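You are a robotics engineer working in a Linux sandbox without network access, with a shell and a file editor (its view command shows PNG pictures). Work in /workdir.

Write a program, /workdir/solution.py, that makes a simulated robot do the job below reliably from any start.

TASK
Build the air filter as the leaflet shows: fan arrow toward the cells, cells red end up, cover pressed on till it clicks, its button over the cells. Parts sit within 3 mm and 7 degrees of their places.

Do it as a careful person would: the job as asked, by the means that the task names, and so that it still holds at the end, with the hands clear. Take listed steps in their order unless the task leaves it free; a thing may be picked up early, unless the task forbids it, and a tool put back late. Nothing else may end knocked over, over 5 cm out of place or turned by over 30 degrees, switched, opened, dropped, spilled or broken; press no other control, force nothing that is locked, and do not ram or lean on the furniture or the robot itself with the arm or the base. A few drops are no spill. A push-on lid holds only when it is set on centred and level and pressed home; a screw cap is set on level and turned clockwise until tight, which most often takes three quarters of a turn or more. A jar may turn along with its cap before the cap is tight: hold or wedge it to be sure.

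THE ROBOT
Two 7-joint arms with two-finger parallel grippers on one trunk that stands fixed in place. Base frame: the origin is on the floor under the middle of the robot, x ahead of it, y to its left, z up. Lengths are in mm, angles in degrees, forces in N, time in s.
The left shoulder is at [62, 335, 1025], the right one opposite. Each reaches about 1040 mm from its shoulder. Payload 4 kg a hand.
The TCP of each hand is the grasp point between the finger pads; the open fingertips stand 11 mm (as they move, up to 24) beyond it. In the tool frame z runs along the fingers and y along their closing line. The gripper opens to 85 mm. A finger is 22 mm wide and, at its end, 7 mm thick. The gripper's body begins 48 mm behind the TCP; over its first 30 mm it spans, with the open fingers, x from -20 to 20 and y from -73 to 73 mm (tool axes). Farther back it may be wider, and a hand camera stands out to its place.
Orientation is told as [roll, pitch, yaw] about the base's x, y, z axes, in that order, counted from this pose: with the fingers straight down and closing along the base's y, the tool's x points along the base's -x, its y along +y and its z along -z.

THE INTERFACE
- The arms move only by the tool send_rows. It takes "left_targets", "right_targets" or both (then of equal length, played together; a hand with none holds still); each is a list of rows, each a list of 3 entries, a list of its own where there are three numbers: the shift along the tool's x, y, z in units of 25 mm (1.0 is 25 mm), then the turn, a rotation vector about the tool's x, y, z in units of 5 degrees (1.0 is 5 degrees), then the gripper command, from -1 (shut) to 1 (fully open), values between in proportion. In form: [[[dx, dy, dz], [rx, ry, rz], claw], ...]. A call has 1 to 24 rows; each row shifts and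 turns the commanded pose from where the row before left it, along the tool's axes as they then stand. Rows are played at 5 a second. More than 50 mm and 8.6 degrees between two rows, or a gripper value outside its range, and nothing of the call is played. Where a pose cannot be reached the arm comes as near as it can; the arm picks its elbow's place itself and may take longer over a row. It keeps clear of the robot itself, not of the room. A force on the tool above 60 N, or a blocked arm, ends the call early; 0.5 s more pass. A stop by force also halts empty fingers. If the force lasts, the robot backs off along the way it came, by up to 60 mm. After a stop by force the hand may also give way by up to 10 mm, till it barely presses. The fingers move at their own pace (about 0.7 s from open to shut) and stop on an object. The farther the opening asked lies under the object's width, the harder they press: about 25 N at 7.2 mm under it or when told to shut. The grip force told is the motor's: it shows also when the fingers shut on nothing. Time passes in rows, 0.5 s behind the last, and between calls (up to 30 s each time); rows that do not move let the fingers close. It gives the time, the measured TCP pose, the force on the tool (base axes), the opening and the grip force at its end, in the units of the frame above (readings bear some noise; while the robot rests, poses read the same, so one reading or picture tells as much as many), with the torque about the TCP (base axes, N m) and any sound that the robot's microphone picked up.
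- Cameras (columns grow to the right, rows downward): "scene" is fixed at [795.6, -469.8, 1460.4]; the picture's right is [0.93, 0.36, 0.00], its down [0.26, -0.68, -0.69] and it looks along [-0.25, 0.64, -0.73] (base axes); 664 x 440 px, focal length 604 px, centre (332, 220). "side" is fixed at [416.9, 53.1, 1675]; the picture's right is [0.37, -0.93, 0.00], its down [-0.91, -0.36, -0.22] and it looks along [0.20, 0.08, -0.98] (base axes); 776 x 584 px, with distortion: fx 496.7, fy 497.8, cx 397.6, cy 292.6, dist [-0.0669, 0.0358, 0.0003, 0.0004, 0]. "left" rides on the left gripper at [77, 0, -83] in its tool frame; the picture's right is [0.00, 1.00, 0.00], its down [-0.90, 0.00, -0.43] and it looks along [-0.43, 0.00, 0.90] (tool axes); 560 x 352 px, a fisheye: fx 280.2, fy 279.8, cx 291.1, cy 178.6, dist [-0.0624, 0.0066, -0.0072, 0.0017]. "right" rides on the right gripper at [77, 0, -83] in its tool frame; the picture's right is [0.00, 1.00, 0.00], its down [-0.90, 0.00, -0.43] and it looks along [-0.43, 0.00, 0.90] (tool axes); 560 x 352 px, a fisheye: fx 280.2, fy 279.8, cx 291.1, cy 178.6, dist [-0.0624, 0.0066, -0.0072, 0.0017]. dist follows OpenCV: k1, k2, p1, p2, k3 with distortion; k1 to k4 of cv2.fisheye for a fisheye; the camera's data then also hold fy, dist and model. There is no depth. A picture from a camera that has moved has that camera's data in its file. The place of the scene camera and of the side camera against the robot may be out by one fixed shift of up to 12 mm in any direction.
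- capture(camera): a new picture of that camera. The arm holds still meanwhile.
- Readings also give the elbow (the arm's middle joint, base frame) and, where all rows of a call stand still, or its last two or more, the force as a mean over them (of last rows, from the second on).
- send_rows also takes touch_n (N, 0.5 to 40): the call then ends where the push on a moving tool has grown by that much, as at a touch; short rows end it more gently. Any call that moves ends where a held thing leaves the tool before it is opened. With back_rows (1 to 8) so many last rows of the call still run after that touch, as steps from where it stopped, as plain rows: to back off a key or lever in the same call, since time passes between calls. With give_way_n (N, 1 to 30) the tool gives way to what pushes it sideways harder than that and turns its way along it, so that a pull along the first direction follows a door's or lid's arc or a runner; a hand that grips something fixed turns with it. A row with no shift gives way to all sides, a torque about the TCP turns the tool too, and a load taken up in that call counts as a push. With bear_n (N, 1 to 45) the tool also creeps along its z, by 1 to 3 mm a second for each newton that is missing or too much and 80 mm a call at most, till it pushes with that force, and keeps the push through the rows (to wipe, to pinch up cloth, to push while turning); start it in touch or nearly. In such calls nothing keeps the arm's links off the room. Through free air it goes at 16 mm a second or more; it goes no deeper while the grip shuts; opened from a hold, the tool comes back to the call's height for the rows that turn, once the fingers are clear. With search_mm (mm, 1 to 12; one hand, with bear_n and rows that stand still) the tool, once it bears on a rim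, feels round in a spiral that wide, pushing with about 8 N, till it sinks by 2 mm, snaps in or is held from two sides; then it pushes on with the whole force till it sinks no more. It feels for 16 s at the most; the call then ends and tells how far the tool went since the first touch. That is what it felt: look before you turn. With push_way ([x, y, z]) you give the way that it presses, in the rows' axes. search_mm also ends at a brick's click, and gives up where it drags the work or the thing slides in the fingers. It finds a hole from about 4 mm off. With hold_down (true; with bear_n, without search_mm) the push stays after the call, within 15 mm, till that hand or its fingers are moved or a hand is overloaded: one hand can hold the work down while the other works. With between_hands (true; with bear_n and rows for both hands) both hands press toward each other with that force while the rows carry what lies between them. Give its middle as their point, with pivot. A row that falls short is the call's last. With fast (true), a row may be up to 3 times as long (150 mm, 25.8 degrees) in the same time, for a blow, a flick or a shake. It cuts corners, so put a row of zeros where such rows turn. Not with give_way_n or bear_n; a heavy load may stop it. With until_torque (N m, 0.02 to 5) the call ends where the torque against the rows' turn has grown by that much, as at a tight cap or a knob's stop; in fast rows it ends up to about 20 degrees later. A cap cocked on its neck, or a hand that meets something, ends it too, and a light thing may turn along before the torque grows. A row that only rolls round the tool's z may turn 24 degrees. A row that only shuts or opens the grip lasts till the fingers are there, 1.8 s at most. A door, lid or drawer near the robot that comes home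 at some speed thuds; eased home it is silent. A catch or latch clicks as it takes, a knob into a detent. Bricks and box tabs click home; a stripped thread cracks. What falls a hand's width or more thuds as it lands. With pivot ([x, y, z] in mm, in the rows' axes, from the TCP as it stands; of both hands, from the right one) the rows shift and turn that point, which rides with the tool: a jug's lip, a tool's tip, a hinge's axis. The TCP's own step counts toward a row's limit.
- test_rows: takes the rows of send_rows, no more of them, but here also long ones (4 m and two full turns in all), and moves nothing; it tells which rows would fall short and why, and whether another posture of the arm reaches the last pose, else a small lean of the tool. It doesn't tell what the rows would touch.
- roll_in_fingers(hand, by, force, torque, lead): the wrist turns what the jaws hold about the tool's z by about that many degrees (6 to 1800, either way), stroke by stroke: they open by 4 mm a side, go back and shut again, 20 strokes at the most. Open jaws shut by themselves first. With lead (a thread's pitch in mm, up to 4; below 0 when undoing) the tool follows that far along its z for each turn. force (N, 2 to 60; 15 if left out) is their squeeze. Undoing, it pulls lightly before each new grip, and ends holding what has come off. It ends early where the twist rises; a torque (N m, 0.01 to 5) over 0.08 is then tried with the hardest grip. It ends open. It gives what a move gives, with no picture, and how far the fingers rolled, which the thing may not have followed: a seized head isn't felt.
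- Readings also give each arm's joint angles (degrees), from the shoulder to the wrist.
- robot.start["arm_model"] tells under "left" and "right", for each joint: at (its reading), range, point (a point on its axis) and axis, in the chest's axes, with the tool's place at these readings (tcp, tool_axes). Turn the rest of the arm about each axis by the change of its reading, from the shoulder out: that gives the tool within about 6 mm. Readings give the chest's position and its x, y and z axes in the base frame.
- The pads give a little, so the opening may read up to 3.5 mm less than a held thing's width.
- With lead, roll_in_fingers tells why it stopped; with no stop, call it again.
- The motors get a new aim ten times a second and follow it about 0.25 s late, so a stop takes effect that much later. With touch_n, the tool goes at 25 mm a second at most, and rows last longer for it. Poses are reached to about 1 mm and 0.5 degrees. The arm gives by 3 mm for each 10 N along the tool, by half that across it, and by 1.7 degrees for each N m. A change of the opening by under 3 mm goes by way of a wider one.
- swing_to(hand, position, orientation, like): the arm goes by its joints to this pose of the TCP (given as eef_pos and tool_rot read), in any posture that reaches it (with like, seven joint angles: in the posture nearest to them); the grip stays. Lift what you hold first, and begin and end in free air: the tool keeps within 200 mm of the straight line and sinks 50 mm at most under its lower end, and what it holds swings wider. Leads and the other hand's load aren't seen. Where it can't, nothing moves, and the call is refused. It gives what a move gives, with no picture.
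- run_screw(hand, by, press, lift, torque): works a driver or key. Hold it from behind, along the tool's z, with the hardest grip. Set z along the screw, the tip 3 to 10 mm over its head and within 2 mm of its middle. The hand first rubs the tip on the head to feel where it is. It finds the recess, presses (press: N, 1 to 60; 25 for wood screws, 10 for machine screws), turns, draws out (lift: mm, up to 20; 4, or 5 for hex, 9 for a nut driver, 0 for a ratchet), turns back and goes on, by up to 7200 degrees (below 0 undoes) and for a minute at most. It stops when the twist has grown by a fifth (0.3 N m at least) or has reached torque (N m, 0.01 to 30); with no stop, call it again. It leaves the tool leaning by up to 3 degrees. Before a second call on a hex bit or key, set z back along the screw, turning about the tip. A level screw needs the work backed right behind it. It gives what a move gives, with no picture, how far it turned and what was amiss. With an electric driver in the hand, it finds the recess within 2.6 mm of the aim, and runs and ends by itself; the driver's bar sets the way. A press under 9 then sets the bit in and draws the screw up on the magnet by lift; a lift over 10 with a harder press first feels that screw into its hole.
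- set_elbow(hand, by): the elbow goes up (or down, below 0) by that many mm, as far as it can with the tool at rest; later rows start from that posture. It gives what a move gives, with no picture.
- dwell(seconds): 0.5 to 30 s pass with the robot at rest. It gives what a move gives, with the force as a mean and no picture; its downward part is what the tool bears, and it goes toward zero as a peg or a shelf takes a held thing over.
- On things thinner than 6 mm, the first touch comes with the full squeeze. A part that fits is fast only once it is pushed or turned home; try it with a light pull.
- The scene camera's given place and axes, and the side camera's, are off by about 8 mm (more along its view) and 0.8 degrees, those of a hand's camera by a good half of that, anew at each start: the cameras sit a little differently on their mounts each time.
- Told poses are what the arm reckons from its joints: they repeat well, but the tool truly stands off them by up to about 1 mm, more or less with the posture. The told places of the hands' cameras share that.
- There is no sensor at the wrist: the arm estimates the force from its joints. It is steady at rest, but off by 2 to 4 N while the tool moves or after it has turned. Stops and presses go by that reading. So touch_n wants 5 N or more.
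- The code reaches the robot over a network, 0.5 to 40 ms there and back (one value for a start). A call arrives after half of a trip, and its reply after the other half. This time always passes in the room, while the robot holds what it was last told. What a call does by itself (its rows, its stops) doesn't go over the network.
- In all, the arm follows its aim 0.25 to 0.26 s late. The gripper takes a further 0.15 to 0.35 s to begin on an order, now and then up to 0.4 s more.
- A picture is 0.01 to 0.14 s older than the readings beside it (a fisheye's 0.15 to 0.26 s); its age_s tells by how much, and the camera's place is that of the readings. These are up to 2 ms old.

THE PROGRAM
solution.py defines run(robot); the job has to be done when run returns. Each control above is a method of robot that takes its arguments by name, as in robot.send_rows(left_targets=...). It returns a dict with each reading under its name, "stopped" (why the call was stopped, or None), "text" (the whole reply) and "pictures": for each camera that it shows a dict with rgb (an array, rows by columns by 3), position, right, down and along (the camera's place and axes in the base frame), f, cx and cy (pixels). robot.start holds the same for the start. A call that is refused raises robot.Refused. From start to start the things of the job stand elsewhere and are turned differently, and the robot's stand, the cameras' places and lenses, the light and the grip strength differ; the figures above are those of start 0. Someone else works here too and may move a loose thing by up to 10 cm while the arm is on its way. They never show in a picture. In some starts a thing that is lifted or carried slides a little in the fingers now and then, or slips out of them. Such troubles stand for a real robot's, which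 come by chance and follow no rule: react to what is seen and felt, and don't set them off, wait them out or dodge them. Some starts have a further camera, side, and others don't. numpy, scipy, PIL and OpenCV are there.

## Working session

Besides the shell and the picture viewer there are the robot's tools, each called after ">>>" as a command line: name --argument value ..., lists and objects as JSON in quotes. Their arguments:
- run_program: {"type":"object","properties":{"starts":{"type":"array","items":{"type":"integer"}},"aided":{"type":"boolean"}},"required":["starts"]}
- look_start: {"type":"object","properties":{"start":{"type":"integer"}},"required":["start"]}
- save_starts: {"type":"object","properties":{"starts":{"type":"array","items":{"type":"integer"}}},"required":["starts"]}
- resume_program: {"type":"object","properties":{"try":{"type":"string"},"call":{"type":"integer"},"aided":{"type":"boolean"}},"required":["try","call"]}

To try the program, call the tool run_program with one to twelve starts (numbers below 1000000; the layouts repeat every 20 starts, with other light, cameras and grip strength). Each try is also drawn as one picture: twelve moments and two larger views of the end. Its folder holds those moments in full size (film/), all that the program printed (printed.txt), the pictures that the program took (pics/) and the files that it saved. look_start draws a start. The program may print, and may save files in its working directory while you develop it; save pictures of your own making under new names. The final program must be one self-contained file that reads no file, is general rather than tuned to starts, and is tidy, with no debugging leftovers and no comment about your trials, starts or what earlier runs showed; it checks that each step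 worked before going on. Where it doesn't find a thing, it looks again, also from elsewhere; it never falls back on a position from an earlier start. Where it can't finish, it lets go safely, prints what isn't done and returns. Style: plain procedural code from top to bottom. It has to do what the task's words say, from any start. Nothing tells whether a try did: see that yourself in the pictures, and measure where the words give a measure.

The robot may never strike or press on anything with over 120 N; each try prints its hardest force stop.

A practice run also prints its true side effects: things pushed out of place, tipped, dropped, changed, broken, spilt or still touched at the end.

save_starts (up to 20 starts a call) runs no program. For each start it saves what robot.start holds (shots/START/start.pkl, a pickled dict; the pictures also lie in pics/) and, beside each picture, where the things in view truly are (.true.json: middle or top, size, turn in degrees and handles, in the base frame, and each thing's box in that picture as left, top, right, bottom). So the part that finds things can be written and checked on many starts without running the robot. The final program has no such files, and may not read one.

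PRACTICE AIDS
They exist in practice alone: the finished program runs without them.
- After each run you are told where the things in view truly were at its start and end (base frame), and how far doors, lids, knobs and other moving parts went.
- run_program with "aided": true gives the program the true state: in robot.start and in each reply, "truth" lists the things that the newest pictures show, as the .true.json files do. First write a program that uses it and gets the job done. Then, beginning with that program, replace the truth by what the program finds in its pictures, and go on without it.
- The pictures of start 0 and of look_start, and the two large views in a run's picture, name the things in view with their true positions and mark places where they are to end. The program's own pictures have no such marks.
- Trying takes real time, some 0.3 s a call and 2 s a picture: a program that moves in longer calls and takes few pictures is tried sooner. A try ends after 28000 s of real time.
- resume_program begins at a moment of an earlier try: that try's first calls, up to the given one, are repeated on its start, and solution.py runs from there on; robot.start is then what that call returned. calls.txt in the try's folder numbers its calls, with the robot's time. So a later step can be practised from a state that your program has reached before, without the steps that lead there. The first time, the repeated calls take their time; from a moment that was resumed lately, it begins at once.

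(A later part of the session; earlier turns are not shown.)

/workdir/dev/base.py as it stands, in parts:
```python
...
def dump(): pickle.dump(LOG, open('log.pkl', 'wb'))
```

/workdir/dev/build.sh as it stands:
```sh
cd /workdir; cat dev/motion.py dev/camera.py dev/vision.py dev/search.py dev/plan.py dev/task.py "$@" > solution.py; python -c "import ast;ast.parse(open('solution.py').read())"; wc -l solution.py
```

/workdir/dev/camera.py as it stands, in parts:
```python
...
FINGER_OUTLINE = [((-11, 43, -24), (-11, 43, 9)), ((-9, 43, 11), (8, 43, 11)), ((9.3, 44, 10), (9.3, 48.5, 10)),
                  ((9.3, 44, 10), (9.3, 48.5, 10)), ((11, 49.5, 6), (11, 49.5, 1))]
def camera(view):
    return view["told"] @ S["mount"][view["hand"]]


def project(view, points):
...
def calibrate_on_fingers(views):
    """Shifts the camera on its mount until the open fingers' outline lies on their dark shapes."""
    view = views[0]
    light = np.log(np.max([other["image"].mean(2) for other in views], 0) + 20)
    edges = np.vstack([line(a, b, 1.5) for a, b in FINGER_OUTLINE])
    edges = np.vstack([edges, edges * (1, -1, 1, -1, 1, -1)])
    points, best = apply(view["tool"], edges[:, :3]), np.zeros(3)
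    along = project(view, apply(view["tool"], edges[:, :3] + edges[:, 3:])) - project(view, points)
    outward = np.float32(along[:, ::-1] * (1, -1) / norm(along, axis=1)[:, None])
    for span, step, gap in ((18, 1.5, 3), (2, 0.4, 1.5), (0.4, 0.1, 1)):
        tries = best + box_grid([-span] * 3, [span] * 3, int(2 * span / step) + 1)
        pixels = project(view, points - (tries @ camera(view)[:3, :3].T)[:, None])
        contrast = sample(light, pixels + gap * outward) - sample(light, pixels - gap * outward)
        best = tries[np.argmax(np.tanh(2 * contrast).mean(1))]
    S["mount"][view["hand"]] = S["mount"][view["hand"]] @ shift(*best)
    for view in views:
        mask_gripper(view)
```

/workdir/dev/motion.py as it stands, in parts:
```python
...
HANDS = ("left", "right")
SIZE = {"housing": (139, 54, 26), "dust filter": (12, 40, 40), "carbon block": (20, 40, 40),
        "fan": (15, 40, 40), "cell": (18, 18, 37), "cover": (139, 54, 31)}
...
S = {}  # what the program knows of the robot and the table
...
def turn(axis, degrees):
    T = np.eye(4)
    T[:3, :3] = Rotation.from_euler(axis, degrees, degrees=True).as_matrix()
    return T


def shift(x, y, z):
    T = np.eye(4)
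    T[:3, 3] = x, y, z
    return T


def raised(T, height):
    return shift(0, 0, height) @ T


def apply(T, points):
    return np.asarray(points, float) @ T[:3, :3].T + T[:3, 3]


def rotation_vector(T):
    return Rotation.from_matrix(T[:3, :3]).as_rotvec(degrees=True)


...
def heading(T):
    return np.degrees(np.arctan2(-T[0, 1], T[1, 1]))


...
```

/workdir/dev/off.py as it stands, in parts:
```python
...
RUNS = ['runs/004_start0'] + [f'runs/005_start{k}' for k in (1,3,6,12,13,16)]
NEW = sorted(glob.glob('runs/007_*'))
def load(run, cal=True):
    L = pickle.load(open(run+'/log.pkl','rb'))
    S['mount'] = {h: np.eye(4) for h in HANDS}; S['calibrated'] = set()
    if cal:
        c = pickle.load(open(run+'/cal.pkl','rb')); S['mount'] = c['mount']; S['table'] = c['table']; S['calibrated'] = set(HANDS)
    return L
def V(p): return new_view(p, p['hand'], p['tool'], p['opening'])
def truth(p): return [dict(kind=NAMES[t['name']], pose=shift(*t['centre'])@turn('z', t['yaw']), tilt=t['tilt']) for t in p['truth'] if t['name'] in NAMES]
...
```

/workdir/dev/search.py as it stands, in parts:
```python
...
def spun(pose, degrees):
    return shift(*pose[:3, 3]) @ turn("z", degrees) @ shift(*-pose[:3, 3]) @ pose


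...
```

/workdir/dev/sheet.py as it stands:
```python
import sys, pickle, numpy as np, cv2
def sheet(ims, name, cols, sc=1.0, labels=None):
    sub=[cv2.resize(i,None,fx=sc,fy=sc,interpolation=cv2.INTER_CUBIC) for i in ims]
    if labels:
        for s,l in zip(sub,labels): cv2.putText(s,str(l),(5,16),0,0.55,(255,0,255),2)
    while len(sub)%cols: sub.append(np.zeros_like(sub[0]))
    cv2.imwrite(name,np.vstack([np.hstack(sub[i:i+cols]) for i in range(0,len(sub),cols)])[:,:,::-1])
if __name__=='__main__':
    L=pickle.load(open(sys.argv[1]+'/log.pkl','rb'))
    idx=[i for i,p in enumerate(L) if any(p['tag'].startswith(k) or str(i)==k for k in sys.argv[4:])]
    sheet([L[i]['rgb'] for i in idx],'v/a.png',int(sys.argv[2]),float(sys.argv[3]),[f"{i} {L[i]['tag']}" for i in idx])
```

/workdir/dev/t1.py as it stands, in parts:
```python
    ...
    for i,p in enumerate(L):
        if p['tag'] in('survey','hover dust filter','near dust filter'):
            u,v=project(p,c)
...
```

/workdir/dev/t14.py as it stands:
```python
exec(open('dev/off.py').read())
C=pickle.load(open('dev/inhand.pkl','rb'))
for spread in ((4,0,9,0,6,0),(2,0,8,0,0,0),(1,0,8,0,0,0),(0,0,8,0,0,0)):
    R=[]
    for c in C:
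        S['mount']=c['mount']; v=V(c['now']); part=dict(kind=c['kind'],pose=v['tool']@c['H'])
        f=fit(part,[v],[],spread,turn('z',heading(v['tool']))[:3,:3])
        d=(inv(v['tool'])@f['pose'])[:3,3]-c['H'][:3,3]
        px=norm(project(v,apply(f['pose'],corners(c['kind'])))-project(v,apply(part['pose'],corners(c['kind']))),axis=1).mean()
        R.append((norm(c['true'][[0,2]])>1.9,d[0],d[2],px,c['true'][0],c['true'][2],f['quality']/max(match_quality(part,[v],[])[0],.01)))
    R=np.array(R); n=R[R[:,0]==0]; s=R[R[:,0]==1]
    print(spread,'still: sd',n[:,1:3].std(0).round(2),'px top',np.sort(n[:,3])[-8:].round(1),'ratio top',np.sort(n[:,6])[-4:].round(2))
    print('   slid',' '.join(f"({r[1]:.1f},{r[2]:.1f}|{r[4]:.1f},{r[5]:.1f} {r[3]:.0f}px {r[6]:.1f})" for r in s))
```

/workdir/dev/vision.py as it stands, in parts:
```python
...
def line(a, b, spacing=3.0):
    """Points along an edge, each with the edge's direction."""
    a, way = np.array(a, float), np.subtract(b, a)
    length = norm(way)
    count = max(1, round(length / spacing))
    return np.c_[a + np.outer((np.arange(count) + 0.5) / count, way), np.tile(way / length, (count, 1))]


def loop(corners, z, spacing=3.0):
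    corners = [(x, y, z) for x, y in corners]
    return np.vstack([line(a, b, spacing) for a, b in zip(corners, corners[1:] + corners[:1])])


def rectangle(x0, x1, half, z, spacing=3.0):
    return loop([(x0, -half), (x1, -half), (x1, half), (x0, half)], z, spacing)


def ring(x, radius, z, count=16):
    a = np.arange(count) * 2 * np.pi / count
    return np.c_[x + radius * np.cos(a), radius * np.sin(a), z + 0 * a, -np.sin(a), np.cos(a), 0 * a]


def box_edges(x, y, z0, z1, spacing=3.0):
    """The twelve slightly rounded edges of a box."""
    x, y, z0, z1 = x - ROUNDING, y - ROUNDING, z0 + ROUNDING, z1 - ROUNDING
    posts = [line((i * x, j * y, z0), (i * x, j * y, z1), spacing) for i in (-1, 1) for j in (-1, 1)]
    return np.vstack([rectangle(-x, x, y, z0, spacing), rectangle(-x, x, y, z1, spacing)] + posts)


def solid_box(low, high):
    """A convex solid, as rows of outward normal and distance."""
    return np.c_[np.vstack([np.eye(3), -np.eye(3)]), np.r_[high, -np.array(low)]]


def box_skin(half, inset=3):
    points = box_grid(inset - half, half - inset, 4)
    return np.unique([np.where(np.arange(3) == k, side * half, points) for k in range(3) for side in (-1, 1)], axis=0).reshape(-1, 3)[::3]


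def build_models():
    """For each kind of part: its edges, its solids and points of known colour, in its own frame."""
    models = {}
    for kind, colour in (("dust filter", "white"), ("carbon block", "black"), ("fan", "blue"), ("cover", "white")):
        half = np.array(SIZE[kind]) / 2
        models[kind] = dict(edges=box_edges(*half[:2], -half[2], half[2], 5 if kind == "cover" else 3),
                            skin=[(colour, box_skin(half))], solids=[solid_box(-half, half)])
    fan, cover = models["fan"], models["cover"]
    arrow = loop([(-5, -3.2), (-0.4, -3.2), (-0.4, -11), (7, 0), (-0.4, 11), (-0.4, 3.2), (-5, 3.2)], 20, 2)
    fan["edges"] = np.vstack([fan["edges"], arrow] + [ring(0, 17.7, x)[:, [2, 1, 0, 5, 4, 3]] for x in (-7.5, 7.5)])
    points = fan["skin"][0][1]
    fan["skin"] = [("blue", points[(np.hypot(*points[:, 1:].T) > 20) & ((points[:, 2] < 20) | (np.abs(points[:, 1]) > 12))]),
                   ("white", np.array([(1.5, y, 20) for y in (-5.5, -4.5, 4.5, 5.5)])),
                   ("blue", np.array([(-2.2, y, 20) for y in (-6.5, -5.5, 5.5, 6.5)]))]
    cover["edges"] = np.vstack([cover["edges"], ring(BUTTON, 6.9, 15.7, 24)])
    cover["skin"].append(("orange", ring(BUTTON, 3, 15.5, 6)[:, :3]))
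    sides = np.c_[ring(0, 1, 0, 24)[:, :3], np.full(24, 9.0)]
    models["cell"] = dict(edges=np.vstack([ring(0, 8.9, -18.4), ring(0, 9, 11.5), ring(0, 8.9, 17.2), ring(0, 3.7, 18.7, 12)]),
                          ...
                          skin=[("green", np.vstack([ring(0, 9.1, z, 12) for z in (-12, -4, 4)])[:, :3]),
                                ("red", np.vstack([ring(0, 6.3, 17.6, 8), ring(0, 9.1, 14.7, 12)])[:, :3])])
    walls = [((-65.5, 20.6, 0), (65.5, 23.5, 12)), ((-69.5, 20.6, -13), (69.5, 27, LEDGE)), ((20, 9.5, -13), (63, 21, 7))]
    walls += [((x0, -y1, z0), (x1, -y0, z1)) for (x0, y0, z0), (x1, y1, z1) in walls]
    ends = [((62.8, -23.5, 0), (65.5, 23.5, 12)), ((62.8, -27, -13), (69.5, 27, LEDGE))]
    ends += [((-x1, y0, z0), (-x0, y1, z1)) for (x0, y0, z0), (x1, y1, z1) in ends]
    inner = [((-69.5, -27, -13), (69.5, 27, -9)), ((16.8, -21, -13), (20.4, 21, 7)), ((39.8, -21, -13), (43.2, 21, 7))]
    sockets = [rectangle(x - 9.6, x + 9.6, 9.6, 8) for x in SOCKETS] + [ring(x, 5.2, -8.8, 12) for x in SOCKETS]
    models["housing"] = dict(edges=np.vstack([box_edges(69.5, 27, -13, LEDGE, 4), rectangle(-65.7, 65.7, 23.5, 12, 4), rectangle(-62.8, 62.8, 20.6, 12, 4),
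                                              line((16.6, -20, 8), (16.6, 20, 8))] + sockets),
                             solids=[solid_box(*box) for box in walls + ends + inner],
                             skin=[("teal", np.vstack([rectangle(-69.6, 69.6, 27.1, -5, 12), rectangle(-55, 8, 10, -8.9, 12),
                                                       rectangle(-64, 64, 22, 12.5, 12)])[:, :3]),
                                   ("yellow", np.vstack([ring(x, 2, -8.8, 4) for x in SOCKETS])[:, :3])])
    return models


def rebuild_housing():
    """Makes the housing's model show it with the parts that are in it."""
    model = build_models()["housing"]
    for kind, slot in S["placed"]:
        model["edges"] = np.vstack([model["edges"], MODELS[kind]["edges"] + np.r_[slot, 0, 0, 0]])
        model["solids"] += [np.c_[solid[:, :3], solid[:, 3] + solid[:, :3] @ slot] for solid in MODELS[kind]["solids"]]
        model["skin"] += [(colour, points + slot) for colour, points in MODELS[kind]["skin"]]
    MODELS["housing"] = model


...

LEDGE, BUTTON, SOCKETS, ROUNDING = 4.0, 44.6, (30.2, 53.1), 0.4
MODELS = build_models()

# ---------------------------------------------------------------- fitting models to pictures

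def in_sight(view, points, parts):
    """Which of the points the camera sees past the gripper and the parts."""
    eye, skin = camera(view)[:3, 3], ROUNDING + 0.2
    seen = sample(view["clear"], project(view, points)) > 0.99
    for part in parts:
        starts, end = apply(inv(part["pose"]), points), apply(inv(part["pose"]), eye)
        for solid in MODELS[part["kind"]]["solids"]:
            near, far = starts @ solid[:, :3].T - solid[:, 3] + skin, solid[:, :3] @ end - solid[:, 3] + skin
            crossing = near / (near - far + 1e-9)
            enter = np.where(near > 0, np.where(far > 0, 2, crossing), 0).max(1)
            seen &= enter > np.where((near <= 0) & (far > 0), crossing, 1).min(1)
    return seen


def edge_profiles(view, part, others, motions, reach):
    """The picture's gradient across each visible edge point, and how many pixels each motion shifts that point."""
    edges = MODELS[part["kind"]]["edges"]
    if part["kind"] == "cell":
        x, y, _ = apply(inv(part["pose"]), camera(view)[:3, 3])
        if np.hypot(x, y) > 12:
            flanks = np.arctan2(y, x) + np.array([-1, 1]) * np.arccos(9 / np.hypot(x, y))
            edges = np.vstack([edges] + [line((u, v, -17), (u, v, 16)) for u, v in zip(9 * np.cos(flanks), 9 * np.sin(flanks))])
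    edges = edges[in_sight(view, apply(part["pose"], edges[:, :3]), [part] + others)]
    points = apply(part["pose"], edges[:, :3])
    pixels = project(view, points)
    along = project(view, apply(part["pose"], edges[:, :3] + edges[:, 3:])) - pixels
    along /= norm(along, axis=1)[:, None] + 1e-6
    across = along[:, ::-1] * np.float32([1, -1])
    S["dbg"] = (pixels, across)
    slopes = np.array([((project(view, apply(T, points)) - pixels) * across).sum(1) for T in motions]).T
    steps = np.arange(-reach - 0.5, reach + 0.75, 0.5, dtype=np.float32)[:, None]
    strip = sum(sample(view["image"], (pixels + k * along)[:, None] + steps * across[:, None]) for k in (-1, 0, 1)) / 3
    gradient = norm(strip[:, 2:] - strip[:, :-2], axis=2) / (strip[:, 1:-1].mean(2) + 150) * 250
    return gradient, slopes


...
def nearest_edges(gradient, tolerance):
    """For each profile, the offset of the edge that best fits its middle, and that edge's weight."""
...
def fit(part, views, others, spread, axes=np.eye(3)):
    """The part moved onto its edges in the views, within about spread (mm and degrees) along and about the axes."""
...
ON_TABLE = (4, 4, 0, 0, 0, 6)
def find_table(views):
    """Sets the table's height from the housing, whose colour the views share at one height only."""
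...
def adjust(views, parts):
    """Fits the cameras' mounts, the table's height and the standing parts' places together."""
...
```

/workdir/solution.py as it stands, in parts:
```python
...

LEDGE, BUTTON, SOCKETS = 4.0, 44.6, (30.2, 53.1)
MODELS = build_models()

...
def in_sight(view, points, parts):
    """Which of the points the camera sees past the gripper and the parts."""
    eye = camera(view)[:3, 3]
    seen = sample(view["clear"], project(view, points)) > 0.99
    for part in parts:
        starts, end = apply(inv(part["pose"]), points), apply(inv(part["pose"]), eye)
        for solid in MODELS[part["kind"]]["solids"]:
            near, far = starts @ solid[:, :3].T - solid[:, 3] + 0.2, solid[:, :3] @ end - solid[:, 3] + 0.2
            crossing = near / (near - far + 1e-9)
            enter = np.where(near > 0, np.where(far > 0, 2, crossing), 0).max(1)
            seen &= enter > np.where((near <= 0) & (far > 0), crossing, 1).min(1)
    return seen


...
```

```bash
cd /workdir && python - <<'E'
v=open('dev/vision.py').read()
v=v.replace('''def box_edges(x, y, z0, z1, spacing=3.0):
    """The twelve slightly rounded edges of a box."""
    x, y, z0, z1 = x - ROUNDING, y - ROUNDING, z0 + ROUNDING, z1 - ROUNDING
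    posts = [line((i * x, j * y, z0), (i * x, j * y, z1), spacing) for i in (-1, 1) for j in (-1, 1)]
    return np.vstack([rectangle(-x, x, y, z0, spacing), rectangle(-x, x, y, z1, spacing)] + posts)
''','''def box_edges(x, y, z0, z1, spacing, radius):
    """The twelve edges of a box, rounded by that radius."""
    posts = [line((i * x, j * y, z0), (i * x, j * y, z1), spacing) for i in (-1, 1) for j in (-1, 1)]
    edges = np.vstack([rectangle(-x, x, y, z0, spacing), rectangle(-x, x, y, z1, spacing)] + posts)
    edges[:, 6:] = radius * np.sign(edges[:, :3] - (0, 0, (z0 + z1) / 2)) * (edges[:, 3:6] == 0)
    return edges
''')
v=v.replace("LEDGE, BUTTON, SOCKETS, ROUNDING = 4.0, 44.6, (30.2, 53.1), 0.4","LEDGE, BUTTON, SOCKETS = 4.0, 44.6, (30.2, 53.1)\nROUNDING = {'dust filter':1.5,'carbon block':1.5,'fan':1.5,'cover':1.5,'housing':0.5}")
v=v.replace("solid[:, 3] + skin, solid[:, :3] @ end - solid[:, 3] + skin","solid[:, 3] + 0.2, solid[:, :3] @ end - solid[:, 3] + 0.2")
v=v.replace("eye, skin = camera(view)[:3, 3], ROUNDING + 0.2","eye = camera(view)[:3, 3]")
v=v.replace('''"""Points along an edge, each with the edge's direction."""''','''"""Rows for points along an edge: the point, the edge's direction and, if it is rounded, the way out from its axis."""''')
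v=v.replace("np.tile(way / length, (count, 1))]","np.tile(way / length, (count, 1)), np.zeros((count, 3))]")
v=v.replace("-np.sin(a), np.cos(a), 0 * a]","-np.sin(a), np.cos(a), np.zeros((count, 4))]")
v=v.replace('5 if kind == "cover" else 3),','5 if kind == "cover" else 3, ROUNDING[kind]),')
v=v.replace("[:, [2, 1, 0, 5, 4, 3]]","[:, [2, 1, 0, 5, 4, 3, 6, 7, 8]]")
v=v.replace("box_edges(69.5, 27, -13, LEDGE, 4)","box_edges(69.5, 27, -13, LEDGE, 4, ROUNDING['housing'])")
v=v.replace("np.r_[slot, 0, 0, 0]","np.r_[slot, np.zeros(6)]")
v=v.replace('''    edges = MODELS[part["kind"]]["edges"]
    if part["kind"] == "cell":
        x, y, _ = apply(inv(part["pose"]), camera(view)[:3, 3])
        if np.hypot(x, y) > 12:
            flanks = np.arctan2(y, x) + np.array([-1, 1]) * np.arccos(9 / np.hypot(x, y))
            edges = np.vstack([edges] + [line((u, v, -17), (u, v, 16)) for u, v in zip(9 * np.cos(flanks), 9 * np.sin(flanks))])
    edges = edges[in_sight(view, apply(part["pose"], edges[:, :3]), [part] + others)]
    points = apply(part["pose"], edges[:, :3])
    pixels = project(view, points)
    along = project(view, apply(part["pose"], edges[:, :3] + edges[:, 3:])) - pixels
''','''    points, ways = visible_edges(view, part, others)
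    pixels = project(view, points)
    along = project(view, points + ways) - pixels
''')
v=v.replace('''def edge_profiles(''','''def visible_edges(view, part, others):
    """The points of the part's edges and outline that the view shows, and their directions."""
    edges, eye = MODELS[part["kind"]]["edges"], apply(inv(part["pose"]), camera(view)[:3, 3])
    if part["kind"] == "cell" and norm(eye[:2]) > 12:
        flanks = np.arctan2(eye[1], eye[0]) + np.array([-1, 1]) * np.arccos(9 / norm(eye[:2]))
        edges = np.vstack([edges] + [line((x, y, -17), (x, y, 16)) for x, y in zip(9 * np.cos(flanks), 9 * np.sin(flanks))])
    points, ways, bulges = np.hsplit(edges[in_sight(view, apply(part["pose"], edges[:, :3]), [part] + others)], 3)
    across = np.cross(ways, points - eye)
    across /= norm(across, axis=1)[:, None] + 1e-9
    extent, radius = (across * bulges).sum(1), norm(bulges, axis=1) / np.sqrt(2)
    points = points - across * (extent - np.clip(extent, -radius, radius))[:, None]
    return apply(part["pose"], points), ways @ part["pose"][:3, :3].T


def edge_profiles(''')
open('dev/vision.py','w').write(v)
c=open('dev/camera.py').read()
c=c.replace("edges = np.vstack([line(a, b, 1.5) for a, b in FINGER_OUTLINE])","edges = np.vstack([line(a, b, 1.5) for a, b in FINGER_OUTLINE])[:, :6]")
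open('dev/camera.py','w').write(c)
E
cat > dev/t17.py <<'E'
exec(open('dev/off.py').read())
def nearest(T,kind,p): 
    c=[q for q in T if q['kind']==kind]
    return min(c,key=lambda q:np.linalg.norm(q['pose'][:3,3]-p)) if c else None
C=[]
for run in RUNS:
    L=load(run)
    for p in L:
        tag=p['tag'].split(' ',1)
        if tag[0] in('hover','near','grip') or p['tag']=='after dust filter':
            kind=tag[1] if tag[0]!='after' else 'housing'; q=nearest(truth(p),kind,p['tool'][:3,3])
            if q is None or q['tilt'] or kind=='cell': continue
            q['pose'][2,3]=S['table']+SIZE[kind][2]/2; C.append((dict(S['mount']),V(p),q,[o for o in truth(p) if o['kind']!=kind]))
for r in (0,0.5,1,1.5,2,2.5,3):
    ROUNDING={k:r for k in ROUNDING}; MODELS.update(build_models()); R={}
    for S['mount'],v,q,o in C:
        f=fit(q,[v],o,(2,2,0,0,0,2))
        R.setdefault(q['kind'],[]).append((f['quality'],(inv(v['tool'])[:3,:3]@(f['pose'][:3,3]-q['pose'][:3,3]))[0]))
    print(r,' '.join(f"{k[:4]} {np.mean(q,0)[0]:.3f} x {np.mean(q,0)[1]:.2f}±{np.std(q,0)[1]:.2f}" for k,q in R.items()))
E
python dev/t17.py
```

```text
0 dust 0.505 x 0.07±0.68 hous 0.523 x -0.41±1.32 carb 0.649 x 0.29±1.03 fan 0.598 x -0.19±0.82 cove 0.617 x -0.69±1.03
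0.5 dust 0.528 x 0.14±0.64 hous 0.525 x -0.38±1.33 carb 0.696 x 0.33±0.94 fan 0.607 x -0.15±0.78 cove 0.660 x -0.70±1.02
1 dust 0.545 x 0.09±0.65 hous 0.526 x -0.34±1.35 carb 0.738 x 0.39±0.87 fan 0.613 x -0.12±0.74 cove 0.690 x -0.69±1.03
1.5 dust 0.536 x 0.05±0.63 hous 0.524 x -0.30±1.37 carb 0.753 x 0.40±0.81 fan 0.611 x -0.09±0.73 cove 0.704 x -0.67±1.03
2 dust 0.506 x 0.11±0.66 hous 0.522 x -0.27±1.38 carb 0.731 x 0.40±0.80 fan 0.600 x -0.10±0.73 cove 0.697 x -0.66±1.04
2.5 dust 0.459 x 0.15±0.75 hous 0.520 x -0.25±1.39 carb 0.680 x 0.47±0.85 fan 0.576 x -0.05±0.74 cove 0.668 x -0.65±1.04
3 dust 0.423 x 0.17±0.88 hous 0.515 x -0.23±1.41 carb 0.617 x 0.64±0.89 fan 0.554 x -0.07±0.81 cove 0.627 x -0.64±1.04
```

```bash
cd /workdir && cat > dev/t19.py <<'E'
exec(open('dev/off.py').read())
def nearest(T,kind,p): 
    c=[q for q in T if q['kind']==kind]
    return min(c,key=lambda q:np.linalg.norm(q['pose'][:3,3]-p)) if c else None
C={'housing':[],'cover':[]}
for run in RUNS+[r for r in NEW if r[-2:] not in('29','39')]:
    L=load(run)
    for kind in C:
        vs=[]; 
        for p in L:
            if p['tag'] in('calib','hover cover','near cover') or (p['tag'] in('over dust filter',) and kind=='housing'):
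                if kind=='housing' and 'cover' in p['tag']: continue
                q=nearest(truth(p),kind,0)
                if q is None or norm(q['pose'][:2,3]-p['tool'][:2,3])>130: continue
                q['pose'][2,3]=S['table']+SIZE[kind][2]/2; C[kind].append((dict(S['mount']),V(p),q,[o for o in truth(p) if o['kind']!=kind]))
print({k:len(v) for k,v in C.items()})
def housing(P):
    sockets=[rectangle(x-P['sw'],x+P['sw'],P['sw'],P['sz']) for x in SOCKETS]+[ring(x,5.2,P['cz'],12) for x in SOCKETS]
    return np.vstack([box_edges(69.5,27,P['z0'],P['ledge'],4,P['r']),rectangle(-42.5-P['lo'],42.5+P['lo'],P['lo'],P['loz'],4),rectangle(-42.3-P['li'],42.3+P['li'],P['li'],P['liz'],4),line((P['wx'],-20,P['sz']),(P['wx'],20,P['sz']))]+sockets)
def cover(P): return np.vstack([box_edges(69.5,27,P['z0'],P['top'],5,P['r']),ring(P['bx'],P['br'],P['bz'],24)])
kind=sys.argv[1]
P={'housing':dict(ledge=4,z0=-13,r=.7,lo=23.4,loz=12,li=20.6,liz=12,sw=9.6,sz=8,cz=-8.8,wx=16.6),'cover':dict(top=15.5,z0=-15.5,r=1.5,bx=44.6,br=6.9,bz=15.7)}[kind]
make={'housing':housing,'cover':cover}[kind]
MODELS['housing']['solids']=[np.c_[s[:,:3],s[:,3]-0.5] for s in MODELS['housing']['solids']]
MODELS['cover']['solids']=[solid_box((-69.5,-27,-14),(69.5,27,14))]
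def score(P):
    MODELS[kind]['edges']=make(P); s=[]
    for (S['mount'],v,q,o),f in zip(C[kind],F): s.append(nearest_edges(edge_profiles(v,f,o,[np.eye(4)],2)[0],0.7)[1])
    return np.hstack(s).mean()
for it in range(4):
    MODELS[kind]['edges']=make(P); F=[]
    for S['mount'],v,q,o in C[kind]: F.append(fit(q,[v],o,(2,2,0,0,0,2)))
    for k in P:
        d=np.array([-.6,-.3,0,.3,.6])*(1 if it<2 else .5); s=[score({**P,k:P[k]+x}) for x in d]; P[k]=round(P[k]+d[np.argmax(s)],2)
    print({k:float(x) for k,x in P.items()},round(max(s),3))
E
(python dev/t19.py housing > v/o1.txt 2>&1 &  python dev/t19.py cover > v/o2.txt 2>&1; wait); cat v/o1.txt v/o2.txt
```

```text
{'housing': 109, 'cover': 66}
{'ledge': 4.3, 'z0': -12.4, 'r': 0.7, 'lo': 23.4, 'loz': 11.7, 'li': 20.3, 'liz': 11.7, 'sw': 9.3, 'sz': 8.0, 'cz': -9.4, 'wx': 16.6} 0.624
{'ledge': 4.3, 'z0': -12.1, 'r': 0.4, 'lo': 23.4, 'loz': 11.7, 'li': 20.3, 'liz': 11.7, 'sw': 9.3, 'sz': 8.0, 'cz': -9.4, 'wx': 16.6} 0.634
{'ledge': 4.15, 'z0': -11.8, 'r': 0.1, 'lo': 23.55, 'loz': 11.7, 'li': 20.3, 'liz': 11.7, 'sw': 9.45, 'sz': 7.85, 'cz': -9.55, 'wx': 16.45} 0.637
{'ledge': 4.15, 'z0': -11.8, 'r': -0.05, 'lo': 23.55, 'loz': 11.55, 'li': 20.3, 'liz': 11.7, 'sw': 9.45, 'sz': 7.85, 'cz': -9.55, 'wx': 16.45} 0.64
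{'housing': 109, 'cover': 66}
{'top': 15.5, 'z0': -15.5, 'r': 1.2, 'bx': 44.3, 'br': 6.9, 'bz': 15.7} 0.755
{'top': 15.5, 'z0': -15.5, 'r': 0.9, 'bx': 44.0, 'br': 6.9, 'bz': 15.7} 0.771
{'top': 15.35, 'z0': -15.35, 'r': 0.75, 'bx': 44.0, 'br': 6.9, 'bz': 15.7} 0.781
{'top': 15.35, 'z0': -15.2, 'r': 0.6, 'bx': 44.0, 'br': 6.9, 'bz': 15.55} 0.782
```

```bash
cd /workdir && python - <<'E'
v=open('dev/vision.py').read()
a=v.index('def build_models'); b=v.index('def rebuild_housing')
v=v[:a]+'''def box_model(kind, colour, spacing, radius):
    half = np.array(SIZE[kind]) / 2
    return dict(edges=box_edges(*half[:2], -half[2], half[2], spacing, radius), solids=[solid_box(-half, half)],
                skin=[(colour, box_skin(half))])


def fan_model():
    model = box_model("fan", "blue", 3, 1.2)
    arrow = loop([(-5, -3.2), (-0.4, -3.2), (-0.4, -11), (7, 0), (-0.4, 11), (-0.4, 3.2), (-5, 3.2)], 20, 2)
    mouths = [ring(0, 17.7, x)[:, [2, 1, 0, 5, 4, 3, 6, 7, 8]] for x in (-7.5, 7.5)]
    points = model["skin"][0][1]
    frame = points[(norm(points[:, 1:], axis=1) > 20) & ((points[:, 2] < 20) | (np.abs(points[:, 1]) > 12))]
    return dict(model, edges=np.vstack([model["edges"], arrow] + mouths),
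                skin=[("blue", frame), ("white", np.array([(1.5, y, 20) for y in (-5.5, -4.5, 4.5, 5.5)])),
                      ("blue", np.array([(-2.2, y, 20) for y in (-6.5, -5.5, 5.5, 6.5)]))])


def cover_model():
    model = box_model("cover", "white", 5, 0.9)
    return dict(model, edges=np.vstack([model["edges"], ring(44, 6.9, 15.6, 24)]),
                skin=model["skin"] + [("orange", ring(44, 3, 15.5, 6)[:, :3])])


def cell_model():
    sides = np.c_[ring(0, 1, 0, 24)[:, :3], np.full(24, 9.0)]
    return dict(edges=np.vstack([ring(0, 8.9, -18.4), ring(0, 9, 11.5), ring(0, 8.9, 17.2), ring(0, 3.7, 18.7, 12)]),
                solids=[np.vstack([sides, (0, 0, 1, 17.2), (0, 0, -1, 18.5)])],
                skin=[("green", np.vstack([ring(0, 9.1, z, 12) for z in (-12, -4, 4)])[:, :3]),
                      ("red", np.vstack([ring(0, 6.3, 17.6, 8), ring(0, 9.1, 14.7, 12)])[:, :3])])


def housing_model():
    ledge, lip, sockets = 4.2, 11.7, (30.2, 53.1)
    walls = [((-65.5, 20.4, 0), (65.5, 23.5, lip)), ((-69.5, 20.4, -13), (69.5, 27, ledge)), ((20, 9.5, -13), (63, 21, 7))]
    walls += [((x0, -y1, z0), (x1, -y0, z1)) for (x0, y0, z0), (x1, y1, z1) in walls]
    ends = [((62.7, -23.5, 0), (65.5, 23.5, lip)), ((62.7, -27, -13), (69.5, 27, ledge))]
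    ends += [((-x1, y0, z0), (-x0, y1, z1)) for (x0, y0, z0), (x1, y1, z1) in ends]
    inner = [((-69.5, -27, -13), (69.5, 27, -9.6)), ((16.8, -21, -13), (20.4, 21, 7)), ((39.8, -21, -13), (43.2, 21, 7))]
    edges = [box_edges(69.5, 27, -12, ledge, 4, 0), rectangle(-66, 66, 23.5, lip, 4), rectangle(-62.6, 62.6, 20.3, lip, 4),
             line((16.5, -20, 7.9), (16.5, 20, 7.9))]
    edges += [rectangle(x - 9.5, x + 9.5, 9.5, 7.9) for x in sockets] + [ring(x, 5.2, -9.5, 12) for x in sockets]
    teal = [rectangle(-69.6, 69.6, 27.1, -5, 12), rectangle(-55, 8, 10, -8.9, 12), rectangle(-64, 64, 22, 12.5, 12)]
    return dict(edges=np.vstack(edges), solids=[solid_box(*box) for box in walls + ends + inner],
                skin=[("teal", np.vstack(teal)[:, :3]), ("yellow", np.vstack([ring(x, 2, -9.5, 4) for x in sockets])[:, :3])])


# Each model holds a part's edges, its convex solids and points of known colour, in the part's frame.
MODELS = {"housing": housing_model(), "dust filter": box_model("dust filter", "white", 3, 1.2), "fan": fan_model(),
          "carbon block": box_model("carbon block", "black", 3, 1.5), "cell": cell_model(), "cover": cover_model()}


'''+v[b:]
v=v.replace('model = build_models()["housing"]','model = housing_model()')
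a=v.index('LEDGE, BUTTON'); b=v.index('# ---------------------------------------------------------------- fitting')
v=v[:a]+v[b:]
open('dev/vision.py','w').write(v)
E
cat > dev/t20.py <<'E'
exec(open('dev/off.py').read())
for run in (RUNS+NEW)[int(sys.argv[1])::2]:
    L=load(run); ref=dict(S['mount']); tab=S['table']; S['mount']={h:np.eye(4) for h in HANDS}; vs=[]
    for hand in HANDS:
        v=[V(p) for p in L if p['hand']==hand and p['tag']=='survey']; calibrate_on_fingers(v); vs+=v
    low=[V(p) for p in L if p['tag']=='calib']; T={}
    for p in L[:18]:
        for q in truth(p): T[(q['kind'],tuple(q['pose'][:2,3].round(-0)))]=q
    find_table(vs); t0=S['table']
    parts=[fit(dict(kind=q['kind'],pose=shift(*q['pose'][:2,3],t0+SIZE[q['kind']][2]/2)@turn('z',heading(q['pose']))),vs,[],(3,3,0,0,0,3)) for q in T.values()]
    adjust(vs,parts); adjust(vs,parts); t1=S['table']; adjust(vs+low,parts)
    eps=[(v['told']@S['mount'][h])[2,3]-S['table']-(v['told']@ref[h])[2,3]+tab for h in HANDS for v in [[v for v in low if v['hand']==h][1]]]
    q={}
    for p in parts:
        if p['kind'] in('housing','fan','cover'): q[p['kind']]=[round(float(fit(dict(p,pose=spun(p['pose'],s)),vs+low,[o for o in parts if o is not p],ON_TABLE)['quality']),2) for s in(0,180)]
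    print(run[9:],'%.1f %.1f %.1f'%(t0,t1,S['table']),np.round(eps,1),'err %.1f'%max(norm(p['pose'][:2,3]-t['pose'][:2,3]) for p,t in zip(parts,T.values())),q)
    pickle.dump(dict(mount=S['mount'],table=S['table'],parts=parts),open(run+'/cal2.pkl','wb'))
E
(python dev/t20.py 0 > v/o1.txt 2>&1 &  python dev/t20.py 1 > v/o2.txt 2>&1; wait); cat v/o1.txt v/o2.txt; python dev/t13.py; python dev/t14.py | cut -c1-900
```

```text
start0 732.0 728.5 728.9 [1.3 1. ] err 1.8 {'housing': [0.54, 0.12], 'fan': [0.44, 0.21], 'cover': [0.75, 0.14]}
start3 727.5 727.1 730.6 [ 0.2 -0.4] err 1.9 {'housing': [0.49, 0.09], 'fan': [0.47, 0.43], 'cover': [0.65, 0.09]}
start12 727.4 726.1 728.0 [1.9 3.1] err 4.3 {'housing': [0.53, 0.08], 'fan': [0.55, 0.28], 'cover': [0.65, 0.1]}
start16 730.6 732.2 732.2 [-1.3  0.2] err 1.3 {'housing': [0.55, 0.13], 'fan': [0.49, 0.39], 'cover': [0.64, 0.09]}
start24 727.6 727.4 728.4 [-0.5  1. ] err 2.0 {'housing': [0.5, 0.09], 'fan': [0.47, 0.33], 'cover': [0.6, 0.11]}
start27 728.5 732.1 730.4 [1.2 0.2] err 2.0 {'housing': [0.45, 0.09], 'fan': [0.5, 0.32], 'cover': [0.72, 0.09]}
start29 727.4 728.5 728.2 [15.4 18.2] err 3.3 {'housing': [0.43, 0.09], 'fan': [0.54, 0.43], 'cover': [0.6, 0.08]}
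start31 727.7 731.3 730.7 [-0.8  0.7] err 0.9 {'housing': [0.5, 0.14], 'fan': [0.61, 0.5], 'cover': [0.72, 0.1]}
start35 730.2 729.9 730.4 [-0.8 -1.1] err 1.6 {'housing': [0.56, 0.13], 'fan': [0.38, 0.38], 'cover': [0.69, 0.15]}
start39 729.9 730.1 731.2 [ 0.6 -0.2] err 1.5 {'housing': [0.54, 0.1], 'fan': [0.58, 0.6], 'cover': [0.73, 0.11]}
start1 726.0 729.9 730.1 [-0.2  1.4] err 1.3 {'housing': [0.56, 0.12], 'fan': [0.68, 0.58], 'cover': [0.63, 0.08]}
start6 728.8 731.5 731.9 [-1.2  1.2] err 2.6 {'housing': [0.58, 0.1], 'fan': [0.51, 0.34], 'cover': [0.65, 0.08]}
start13 727.9 729.3 729.2 [1.3 1. ] err 1.0 {'housing': [0.57, 0.11], 'fan': [0.42, 0.48], 'cover': [0.76, 0.12]}
start22 730.3 731.5 731.3 [ 1.  -1.3] err 2.0 {'housing': [0.48, 0.08], 'fan': [0.44, 0.4], 'cover': [0.62, 0.08]}
start25 729.7 733.3 730.4 [-0.9 -0.5] err 1.8 {'housing': [0.53, 0.09], 'fan': [0.51, 0.45], 'cover': [0.66, 0.09]}
start28 728.7 727.3 729.3 [0.1 0.9] err 0.6 {'housing': [0.45, 0.09], 'fan': [0.42, 0.32], 'cover': [0.6, 0.09]}
start30 726.6 731.4 731.2 [-0.5 -0.4] err 1.3 {'housing': [0.56, 0.1], 'fan': [0.46, 0.49], 'cover': [0.67, 0.11]}
start34 727.6 727.8 729.1 [0.9 3.8] err 1.9 {'housing': [0.58, 0.11], 'fan': [0.51, 0.5], 'cover': [0.66, 0.11]}
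start37 720.1 726.0 728.9 [0.4 1.1] err 1.9 {'housing': [0.36, 0.08], 'fan': [0.35, 0.31], 'cover': [0.6, 0.08]}
133
(4, 0, 9, 0, 6, 0) still: sd [1.98 2.82] px top [3.4 3.8 3.9 4.2 4.5 5.3 5.4 5.5] ratio top [3.57 3.8  4.04 7.61]
   slid (-4.0,4.6|-1.6,1.1 2px 1.8) (-1.4,2.6|-1.7,1.3 1px 1.3) (-2.2,7.4|-0.1,5.1 6px 3.4) (-2.0,7.2|0.2,4.8 6px 3.9) (-0.1,3.8|1.0,3.9 5px 4.8) (4.1,-1.8|-0.0,3.9 6px 5.3) (-0.0,4.2|0.6,4.0 5px 2.2) (0.4,1.6|-0.4,4.4 4px 1.5) (0.1,4.5|-0.7,4.9 5px 3.0) (-0.9,8.4|-0.8,8.5 8px 2.3) (-0.8,8.2|-0.9,8.5 8px 3.1) (2.9,-2.0|-1.1,2.1 3px 2.6) (-1.6,4.0|-1.3,1.7 2px 1.2) (0.4,1.6|-2.0,0.7 3px 1.0) (0.3,2.4|-2.1,0.4 3px 0.9) (0.6,-2.0|1.9,0.3 1px 1.6) (2.1,-3.7|2.3,-0.1 3px 1.4) (-0.1,3.8|-0.2,7.1 4px 2.5)
(2, 0, 8, 0, 0, 0) still: sd [1.41 2.03] px top [2.9 3.2 3.2 3.2 3.2 3.3 4.2 7.7] ratio top [2.98 3.78 3.96 5.13]
   slid (-2.6,2.5|-1.6,1.1 1px 1.8) (-0.9,1.9|-1.7,1.3 1px 1.3) (-0.2,4.8|-0.1,5.1 6px 3.2) (0.2,4.4|0.2,4.8 6px 3.7) (-1.2,5.2|1.0,3.9 5px 4.6) (-0.8,4.6|-0.0,3.9 5px 4.4) (-0.2,4.6|0.6,4.0 6px 2.1) (1.6,1.5|-0.4,4.4 5px 1.3) (0.1,4.4|-0.7,4.9 5px 2.9) (-0.9,8.6|-0.8,8.5 9px 2.3) (-0.8,8.2|-0.9,8.5 8px 3.2) (-0.4,2.9|-1.1,2.1 3px 2.1) (-0.6,2.3|-1.3,1.7 2px 1.2) (-0.0,1.0|-2.0,0.7 1px 0.9) (0.1,-2.8|-2.1,0.4 3px 1.2) (0.1,-1.3|1.9,0.3 1px 1.5) (0.4,-1.4|2.3,-0.1 1px 1.4) (-0.2,4.0|-0.2,7.1 4px 2.5)
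(1, 0, 8, 0, 0, 0) still: sd [0.79 1.4 ] px top [2.7 2.8 2.9 2.9 3.2 3.2 4.3 7.7] ratio top [2.57 3.54 3.72 4.41]
   slid (-0.7,-0.1|-1.6,1.1 1px 1.3) (-0.2,1.0|-1.7,1.3 1px 1.3) (-0.2,4.8|-0.1,5.1 6px 3.2) (0.1,4.5|0.2,4.8 6px 3.6) (-1.0,4.9|1.0,3.9 5px 4.5) (-0.7,4.4|-0.0,3.9 5px 4.4) (-0.2,4.6|0.6,4.0 6px 2.1) (0.9,3.1|-0.4,4.4 5px 1.4) (0.1,4.4|-0.7,4.9 5px 2.9) (-0.9,8.4|-0.8,8.5 8px 2.3) (-0.8,8.2|-0.9,8.5 8px 3.2) (-0.3,2.7|-1.1,2.1 3px 2.1) (-0.4,2.2|-1.3,1.7 2px 1.2) (-0.0,1.1|-2.0,0.7 1px 0.9) (0.1,-2.7|-2.1,0.4 2px 1.2) (0.1,-1.1|1.9,0.3 1px 1.5) (0.3,-1.3|2.3,-0.1 1px 1.4) (-0.2,4.0|-0.2,7.1 4px 2.5)
(0, 0, 8, 0, 0, 0) still: sd [0.11 1.07] px top [2.4 2.6 3.  3.3 3.3 3.7 4.2 6.7] ratio top [2.43 2.54 2.74 3.58]
   slid (0.0,-1.1|-1.6,1.1 1px 1.2) (0.1,0.6|-1.7,1.3 1px 1.2) (-0.0,4.6|-0.1,5.1 6px 3.2) (-0.0,4.7|0.2,4.8 6px 3.7) (0.0,3.8|1.0,3.9 5px 3.6) (-0.0,3.6|-0.0,3.9 5px 4.1) (0.0,4.4|0.6,4.0 6px 2.1) (0.0,4.0|-0.4,4.4 5px 1.3) (0.0,4.5|-0.7,4.9 5px 2.9) (0.0,5.3|-0.8,8.5 6px 1.3) (-0.0,6.6|-0.9,8.5 7px 1.7) (0.0,2.2|-1.1,2.1 3px 2.1) (0.0,1.1|-1.3,1.7 1px 1.2) (-0.0,1.0|-2.0,0.7 1px 0.9) (-0.0,-2.7|-2.1,0.4 3px 1.2) (-0.1,-0.9|1.9,0.3 1px 1.5) (-0.1,-0.9|2.3,-0.1 1px 1.4) (-0.0,3.7|-0.2,7.1 4px 2.4)
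```

```bash
cd /workdir && cat > dev/t21.py <<'E'
exec(open('dev/off.py').read())
import copy
def obj(vs,parts): return np.hstack([nearest_edges(edge_profiles(v,p,[o for o in parts if o is not p],[np.eye(4)],2)[0],0.7)[1] for v in vs for p in parts]).mean()
for run in sys.argv[1:]:
    run=glob.glob('runs/00[457]_start'+run)[0]
    L=load(run); ref=dict(S['mount']); tab=S['table']
    vs=[V(p) for p in L if p['tag'] in('survey','calib')]; low=[v for v in vs if v['tool'][2,3]<900]
    def show(tag,parts):
        eps=[(v['told']@S['mount'][h])[2,3]-S['table']-(v['told']@ref[h])[2,3]+tab for h in HANDS for v in [[v for v in low if v['hand']==h][1]]]
        print(run[9:],tag,'%.1f'%S['table'],np.round(eps,1),'obj %.3f'%obj(vs,parts),[np.r_[(inv(ref[h])@S['mount'][h])[:3,3],rotation_vector(inv(ref[h])@S['mount'][h])].round(1).tolist() for h in HANDS])
    c=pickle.load(open(run+'/cal2.pkl','rb'))
    parts=[fit(dict(p,pose=raised(p['pose'],tab-c['table'])),vs,[],(3,3,0,0,0,3)) for p in c['parts']]
    show('mat',parts); S['reaches']=(2,)*10; adjust(vs,parts); show('mat+',parts)
    S['mount']=c['mount']; S['table']=c['table']; parts=c['parts']; show('edge',parts)
    S['reaches']=(5,5,4,4,3,3,3,2,2,2); adjust(vs,parts); show('edge+',parts)
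E
(python dev/t21.py 12 34 0 > v/o1.txt 2>&1 &  python dev/t21.py 6 16 24 > v/o2.txt 2>&1; wait); cat v/o1.txt v/o2.txt
```

```text
start12 mat 730.6 [0. 0.] obj 0.545 [[0.0, 0.0, 0.0, -0.0, -0.0, -0.0], [-0.0, 0.0, 0.0, -0.0, 0.0, 0.0]]
start12 mat+ 730.3 [0.5 0.7] obj 0.564 [[0.2, -0.8, -0.6, -0.1, -0.1, 0.1], [-0.1, -0.3, -0.6, -0.1, 0.0, -0.0]]
start12 edge 728.0 [1.9 3.1] obj 0.560 [[-0.4, -1.9, -0.2, -0.2, 0.1, -0.3], [-0.3, -0.7, -0.9, -0.0, 0.1, -0.3]]
start12 edge+ 728.5 [1.5 2.7] obj 0.561 [[-0.4, -1.9, -0.4, -0.2, 0.1, -0.3], [-0.2, -0.8, -1.0, -0.1, 0.1, -0.3]]
start34 mat 730.0 [0. 0.] obj 0.541 [[0.0, 0.0, 0.0, -0.0, -0.0, 0.0], [0.0, 0.0, 0.0, 0.0, -0.0, -0.0]]
start34 mat+ 729.1 [1.  3.6] obj 0.608 [[0.5, -0.8, -0.4, -0.0, -0.1, 0.1], [-0.0, -0.0, -3.0, 0.1, 0.1, 0.1]]
start34 edge 729.1 [0.9 3.8] obj 0.609 [[0.5, -0.8, -0.4, -0.0, -0.1, 0.1], [0.1, -0.0, -3.2, 0.1, 0.0, 0.1]]
start34 edge+ 729.2 [0.9 3.9] obj 0.609 [[0.5, -0.7, -0.4, -0.0, -0.1, 0.1], [0.1, 0.1, -3.4, 0.1, 0.0, 0.1]]
start0 mat 730.5 [0. 0.] obj 0.607 [[0.0, -0.0, 0.0, 0.0, -0.0, 0.0], [0.0, 0.0, 0.0, 0.0, 0.0, -0.0]]
start0 mat+ 728.9 [1.3 1. ] obj 0.645 [[-0.1, -1.0, -0.1, -0.1, 0.0, -0.1], [-0.4, -1.1, 0.2, -0.1, 0.1, 0.0]]
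start0 edge 728.9 [1.3 1. ] obj 0.645 [[-0.1, -1.0, -0.1, -0.1, 0.0, -0.1], [-0.2, -1.1, 0.2, -0.1, 0.0, 0.0]]
start0 edge+ 728.9 [1.3 1. ] obj 0.645 [[-0.1, -1.0, -0.1, -0.1, 0.0, -0.1], [-0.3, -1.1, 0.2, -0.1, 0.0, 0.0]]
start6 mat 730.1 [0. 0.] obj 0.528 [[-0.0, -0.0, 0.0, 0.0, 0.0, -0.0], [0.0, 0.0, 0.0, -0.0, 0.0, 0.0]]
start6 mat+ 731.8 [-1.2  1.2] obj 0.592 [[0.2, 0.7, -0.2, 0.1, -0.1, 0.2], [1.1, 0.9, -2.8, -0.0, -0.3, 0.3]]
start6 edge 731.9 [-1.2  1.2] obj 0.591 [[0.3, 0.8, -0.2, 0.1, -0.1, 0.2], [1.1, 1.0, -2.9, -0.0, -0.3, 0.3]]
start6 edge+ 731.9 [-1.2  1.3] obj 0.592 [[0.2, 0.7, -0.3, 0.1, -0.1, 0.2], [1.2, 1.0, -2.9, -0.0, -0.3, 0.3]]
start16 mat 730.1 [0. 0.] obj 0.548 [[0.0, -0.0, 0.0, -0.0, -0.0, 0.0], [0.0, 0.0, 0.0, 0.0, -0.0, 0.0]]
start16 mat+ 732.2 [-1.3  0.1] obj 0.593 [[-0.1, 0.8, -0.4, 0.1, -0.0, 0.2], [1.0, 1.5, -1.7, 0.1, -0.2, 0.2]]
start16 edge 732.2 [-1.3  0.2] obj 0.593 [[-0.1, 0.9, -0.6, 0.1, -0.0, 0.2], [0.9, 1.7, -1.8, 0.1, -0.2, 0.2]]
start16 edge+ 732.3 [-1.3  0.2] obj 0.593 [[-0.1, 0.9, -0.6, 0.1, -0.0, 0.2], [1.0, 1.9, -1.7, 0.1, -0.2, 0.2]]
start24 mat 729.7 [0. 0.] obj 0.517 [[-0.0, 0.0, 0.0, -0.0, 0.0, -0.0], [0.0, 0.0, -0.0, 0.0, -0.0, -0.0]]
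start24 mat+ 728.8 [-0.4  1.2] obj 0.576 [[-0.2, -0.7, 1.2, -0.0, 0.0, -0.2], [-0.9, -1.4, -0.9, -0.1, 0.1, -0.5]]
start24 edge 728.4 [-0.5  1. ] obj 0.575 [[-1.3, -0.7, 1.7, -0.0, 0.2, -0.3], [-1.1, -1.3, -0.3, -0.1, 0.2, -0.5]]
start24 edge+ 728.5 [-0.5  1.2] obj 0.576 [[-0.9, -0.7, 1.5, -0.0, 0.1, -0.3], [-1.5, -1.3, -0.6, -0.1, 0.2, -0.5]]
```

```bash
cd /workdir && cat > dev/t22.py <<'E'
exec(open('dev/off.py').read())
import copy
def obj(vs,parts): return np.hstack([nearest_edges(edge_profiles(v,p,[o for o in parts if o is not p],[np.eye(4)],2)[0],0.7)[1] for v in vs for p in parts]).mean()
for run in sys.argv[1:]:
  run=glob.glob('runs/00[457]_start'+run)[0]
  L=load(run)
  for hand in HANDS:
    vs=[V(p) for p in L if p['tag'] in('survey','calib') and p['hand']==hand]; f0=np.array(vs[0]['focal']); out=[]
    for k in (0.98,0.99,1,1.01,1.02):
        c=pickle.load(open(run+'/cal2.pkl','rb')); S['mount']=c['mount']; S['table']=c['table']; parts=c['parts']
        for v in vs: v['focal']=f0*k
        S['reaches']=(5,4,3,3,2,2,2); adjust(vs,parts)
        out.append('%.2f: %.3f tab %.1f z %.1f'%(k,obj(vs,parts),S['table'],S['mount'][hand][2,3]))
    S['mount'][hand]=np.eye(4)
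    for v in vs: v['focal']=f0
    calibrate_on_fingers([v for v in vs if v['tool'][2,3]>900])
    print(run[9:],hand,' | '.join(out),'fingers z %.1f'%S['mount'][hand][2,3],f0.round(1))
E
(python dev/t22.py 12 34 > v/o1.txt 2>&1 &  python dev/t22.py 6 16 > v/o2.txt 2>&1; wait); cat v/o1.txt v/o2.txt
```

```text
start12 left 0.98: 0.591 tab 731.0 z 2.3 | 0.99: 0.649 tab 730.9 z 0.1 | 1.00: 0.673 tab 730.9 z -2.2 | 1.01: 0.660 tab 730.9 z -4.6 | 1.02: 0.610 tab 731.1 z -7.0 fingers z -1.1 [280.2 279.8]
start12 right 0.98: 0.590 tab 730.5 z -1.8 | 0.99: 0.667 tab 730.6 z -4.1 | 1.00: 0.698 tab 730.5 z -6.4 | 1.01: 0.679 tab 730.6 z -8.8 | 1.02: 0.610 tab 730.6 z -11.1 fingers z -6.0 [280.2 279.8]
start34 left 0.98: 0.629 tab 729.6 z -0.2 | 0.99: 0.668 tab 729.8 z -2.8 | 1.00: 0.684 tab 729.8 z -5.4 | 1.01: 0.671 tab 729.9 z -8.0 | 1.02: 0.626 tab 729.9 z -10.6 fingers z -5.5 [280.2 279.8]
start34 right 0.98: 0.585 tab 729.6 z 7.0 | 0.99: 0.661 tab 729.2 z 4.7 | 1.00: 0.677 tab 729.3 z 1.6 | 1.01: 0.648 tab 729.8 z -1.6 | 1.02: 0.595 tab 729.9 z -4.4 fingers z 0.7 [280.2 279.8]
start6 left 0.98: 0.591 tab 730.9 z 12.2 | 0.99: 0.675 tab 730.7 z 10.1 | 1.00: 0.706 tab 730.6 z 7.8 | 1.01: 0.675 tab 730.5 z 5.3 | 1.02: 0.592 tab 730.4 z 2.9 fingers z 8.1 [280.2 279.8]
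start6 right 0.98: 0.581 tab 729.1 z -1.6 | 0.99: 0.617 tab 729.1 z -3.7 | 1.00: 0.639 tab 729.0 z -5.9 | 1.01: 0.629 tab 728.7 z -8.0 | 1.02: 0.593 tab 728.6 z -10.0 fingers z -7.1 [280.2 279.8]
start16 left 0.98: 0.574 tab 731.0 z 5.9 | 0.99: 0.683 tab 730.8 z 3.4 | 1.00: 0.707 tab 730.8 z 1.0 | 1.01: 0.681 tab 730.9 z -1.5 | 1.02: 0.570 tab 731.2 z -4.2 fingers z 1.1 [280.2 279.8]
start16 right 0.98: 0.549 tab 730.0 z 2.5 | 0.99: 0.606 tab 729.5 z 0.2 | 1.00: 0.622 tab 729.2 z -2.1 | 1.01: 0.599 tab 729.1 z -4.7 | 1.02: 0.560 tab 728.7 z -6.9 fingers z -2.2 [280.2 279.8]
```

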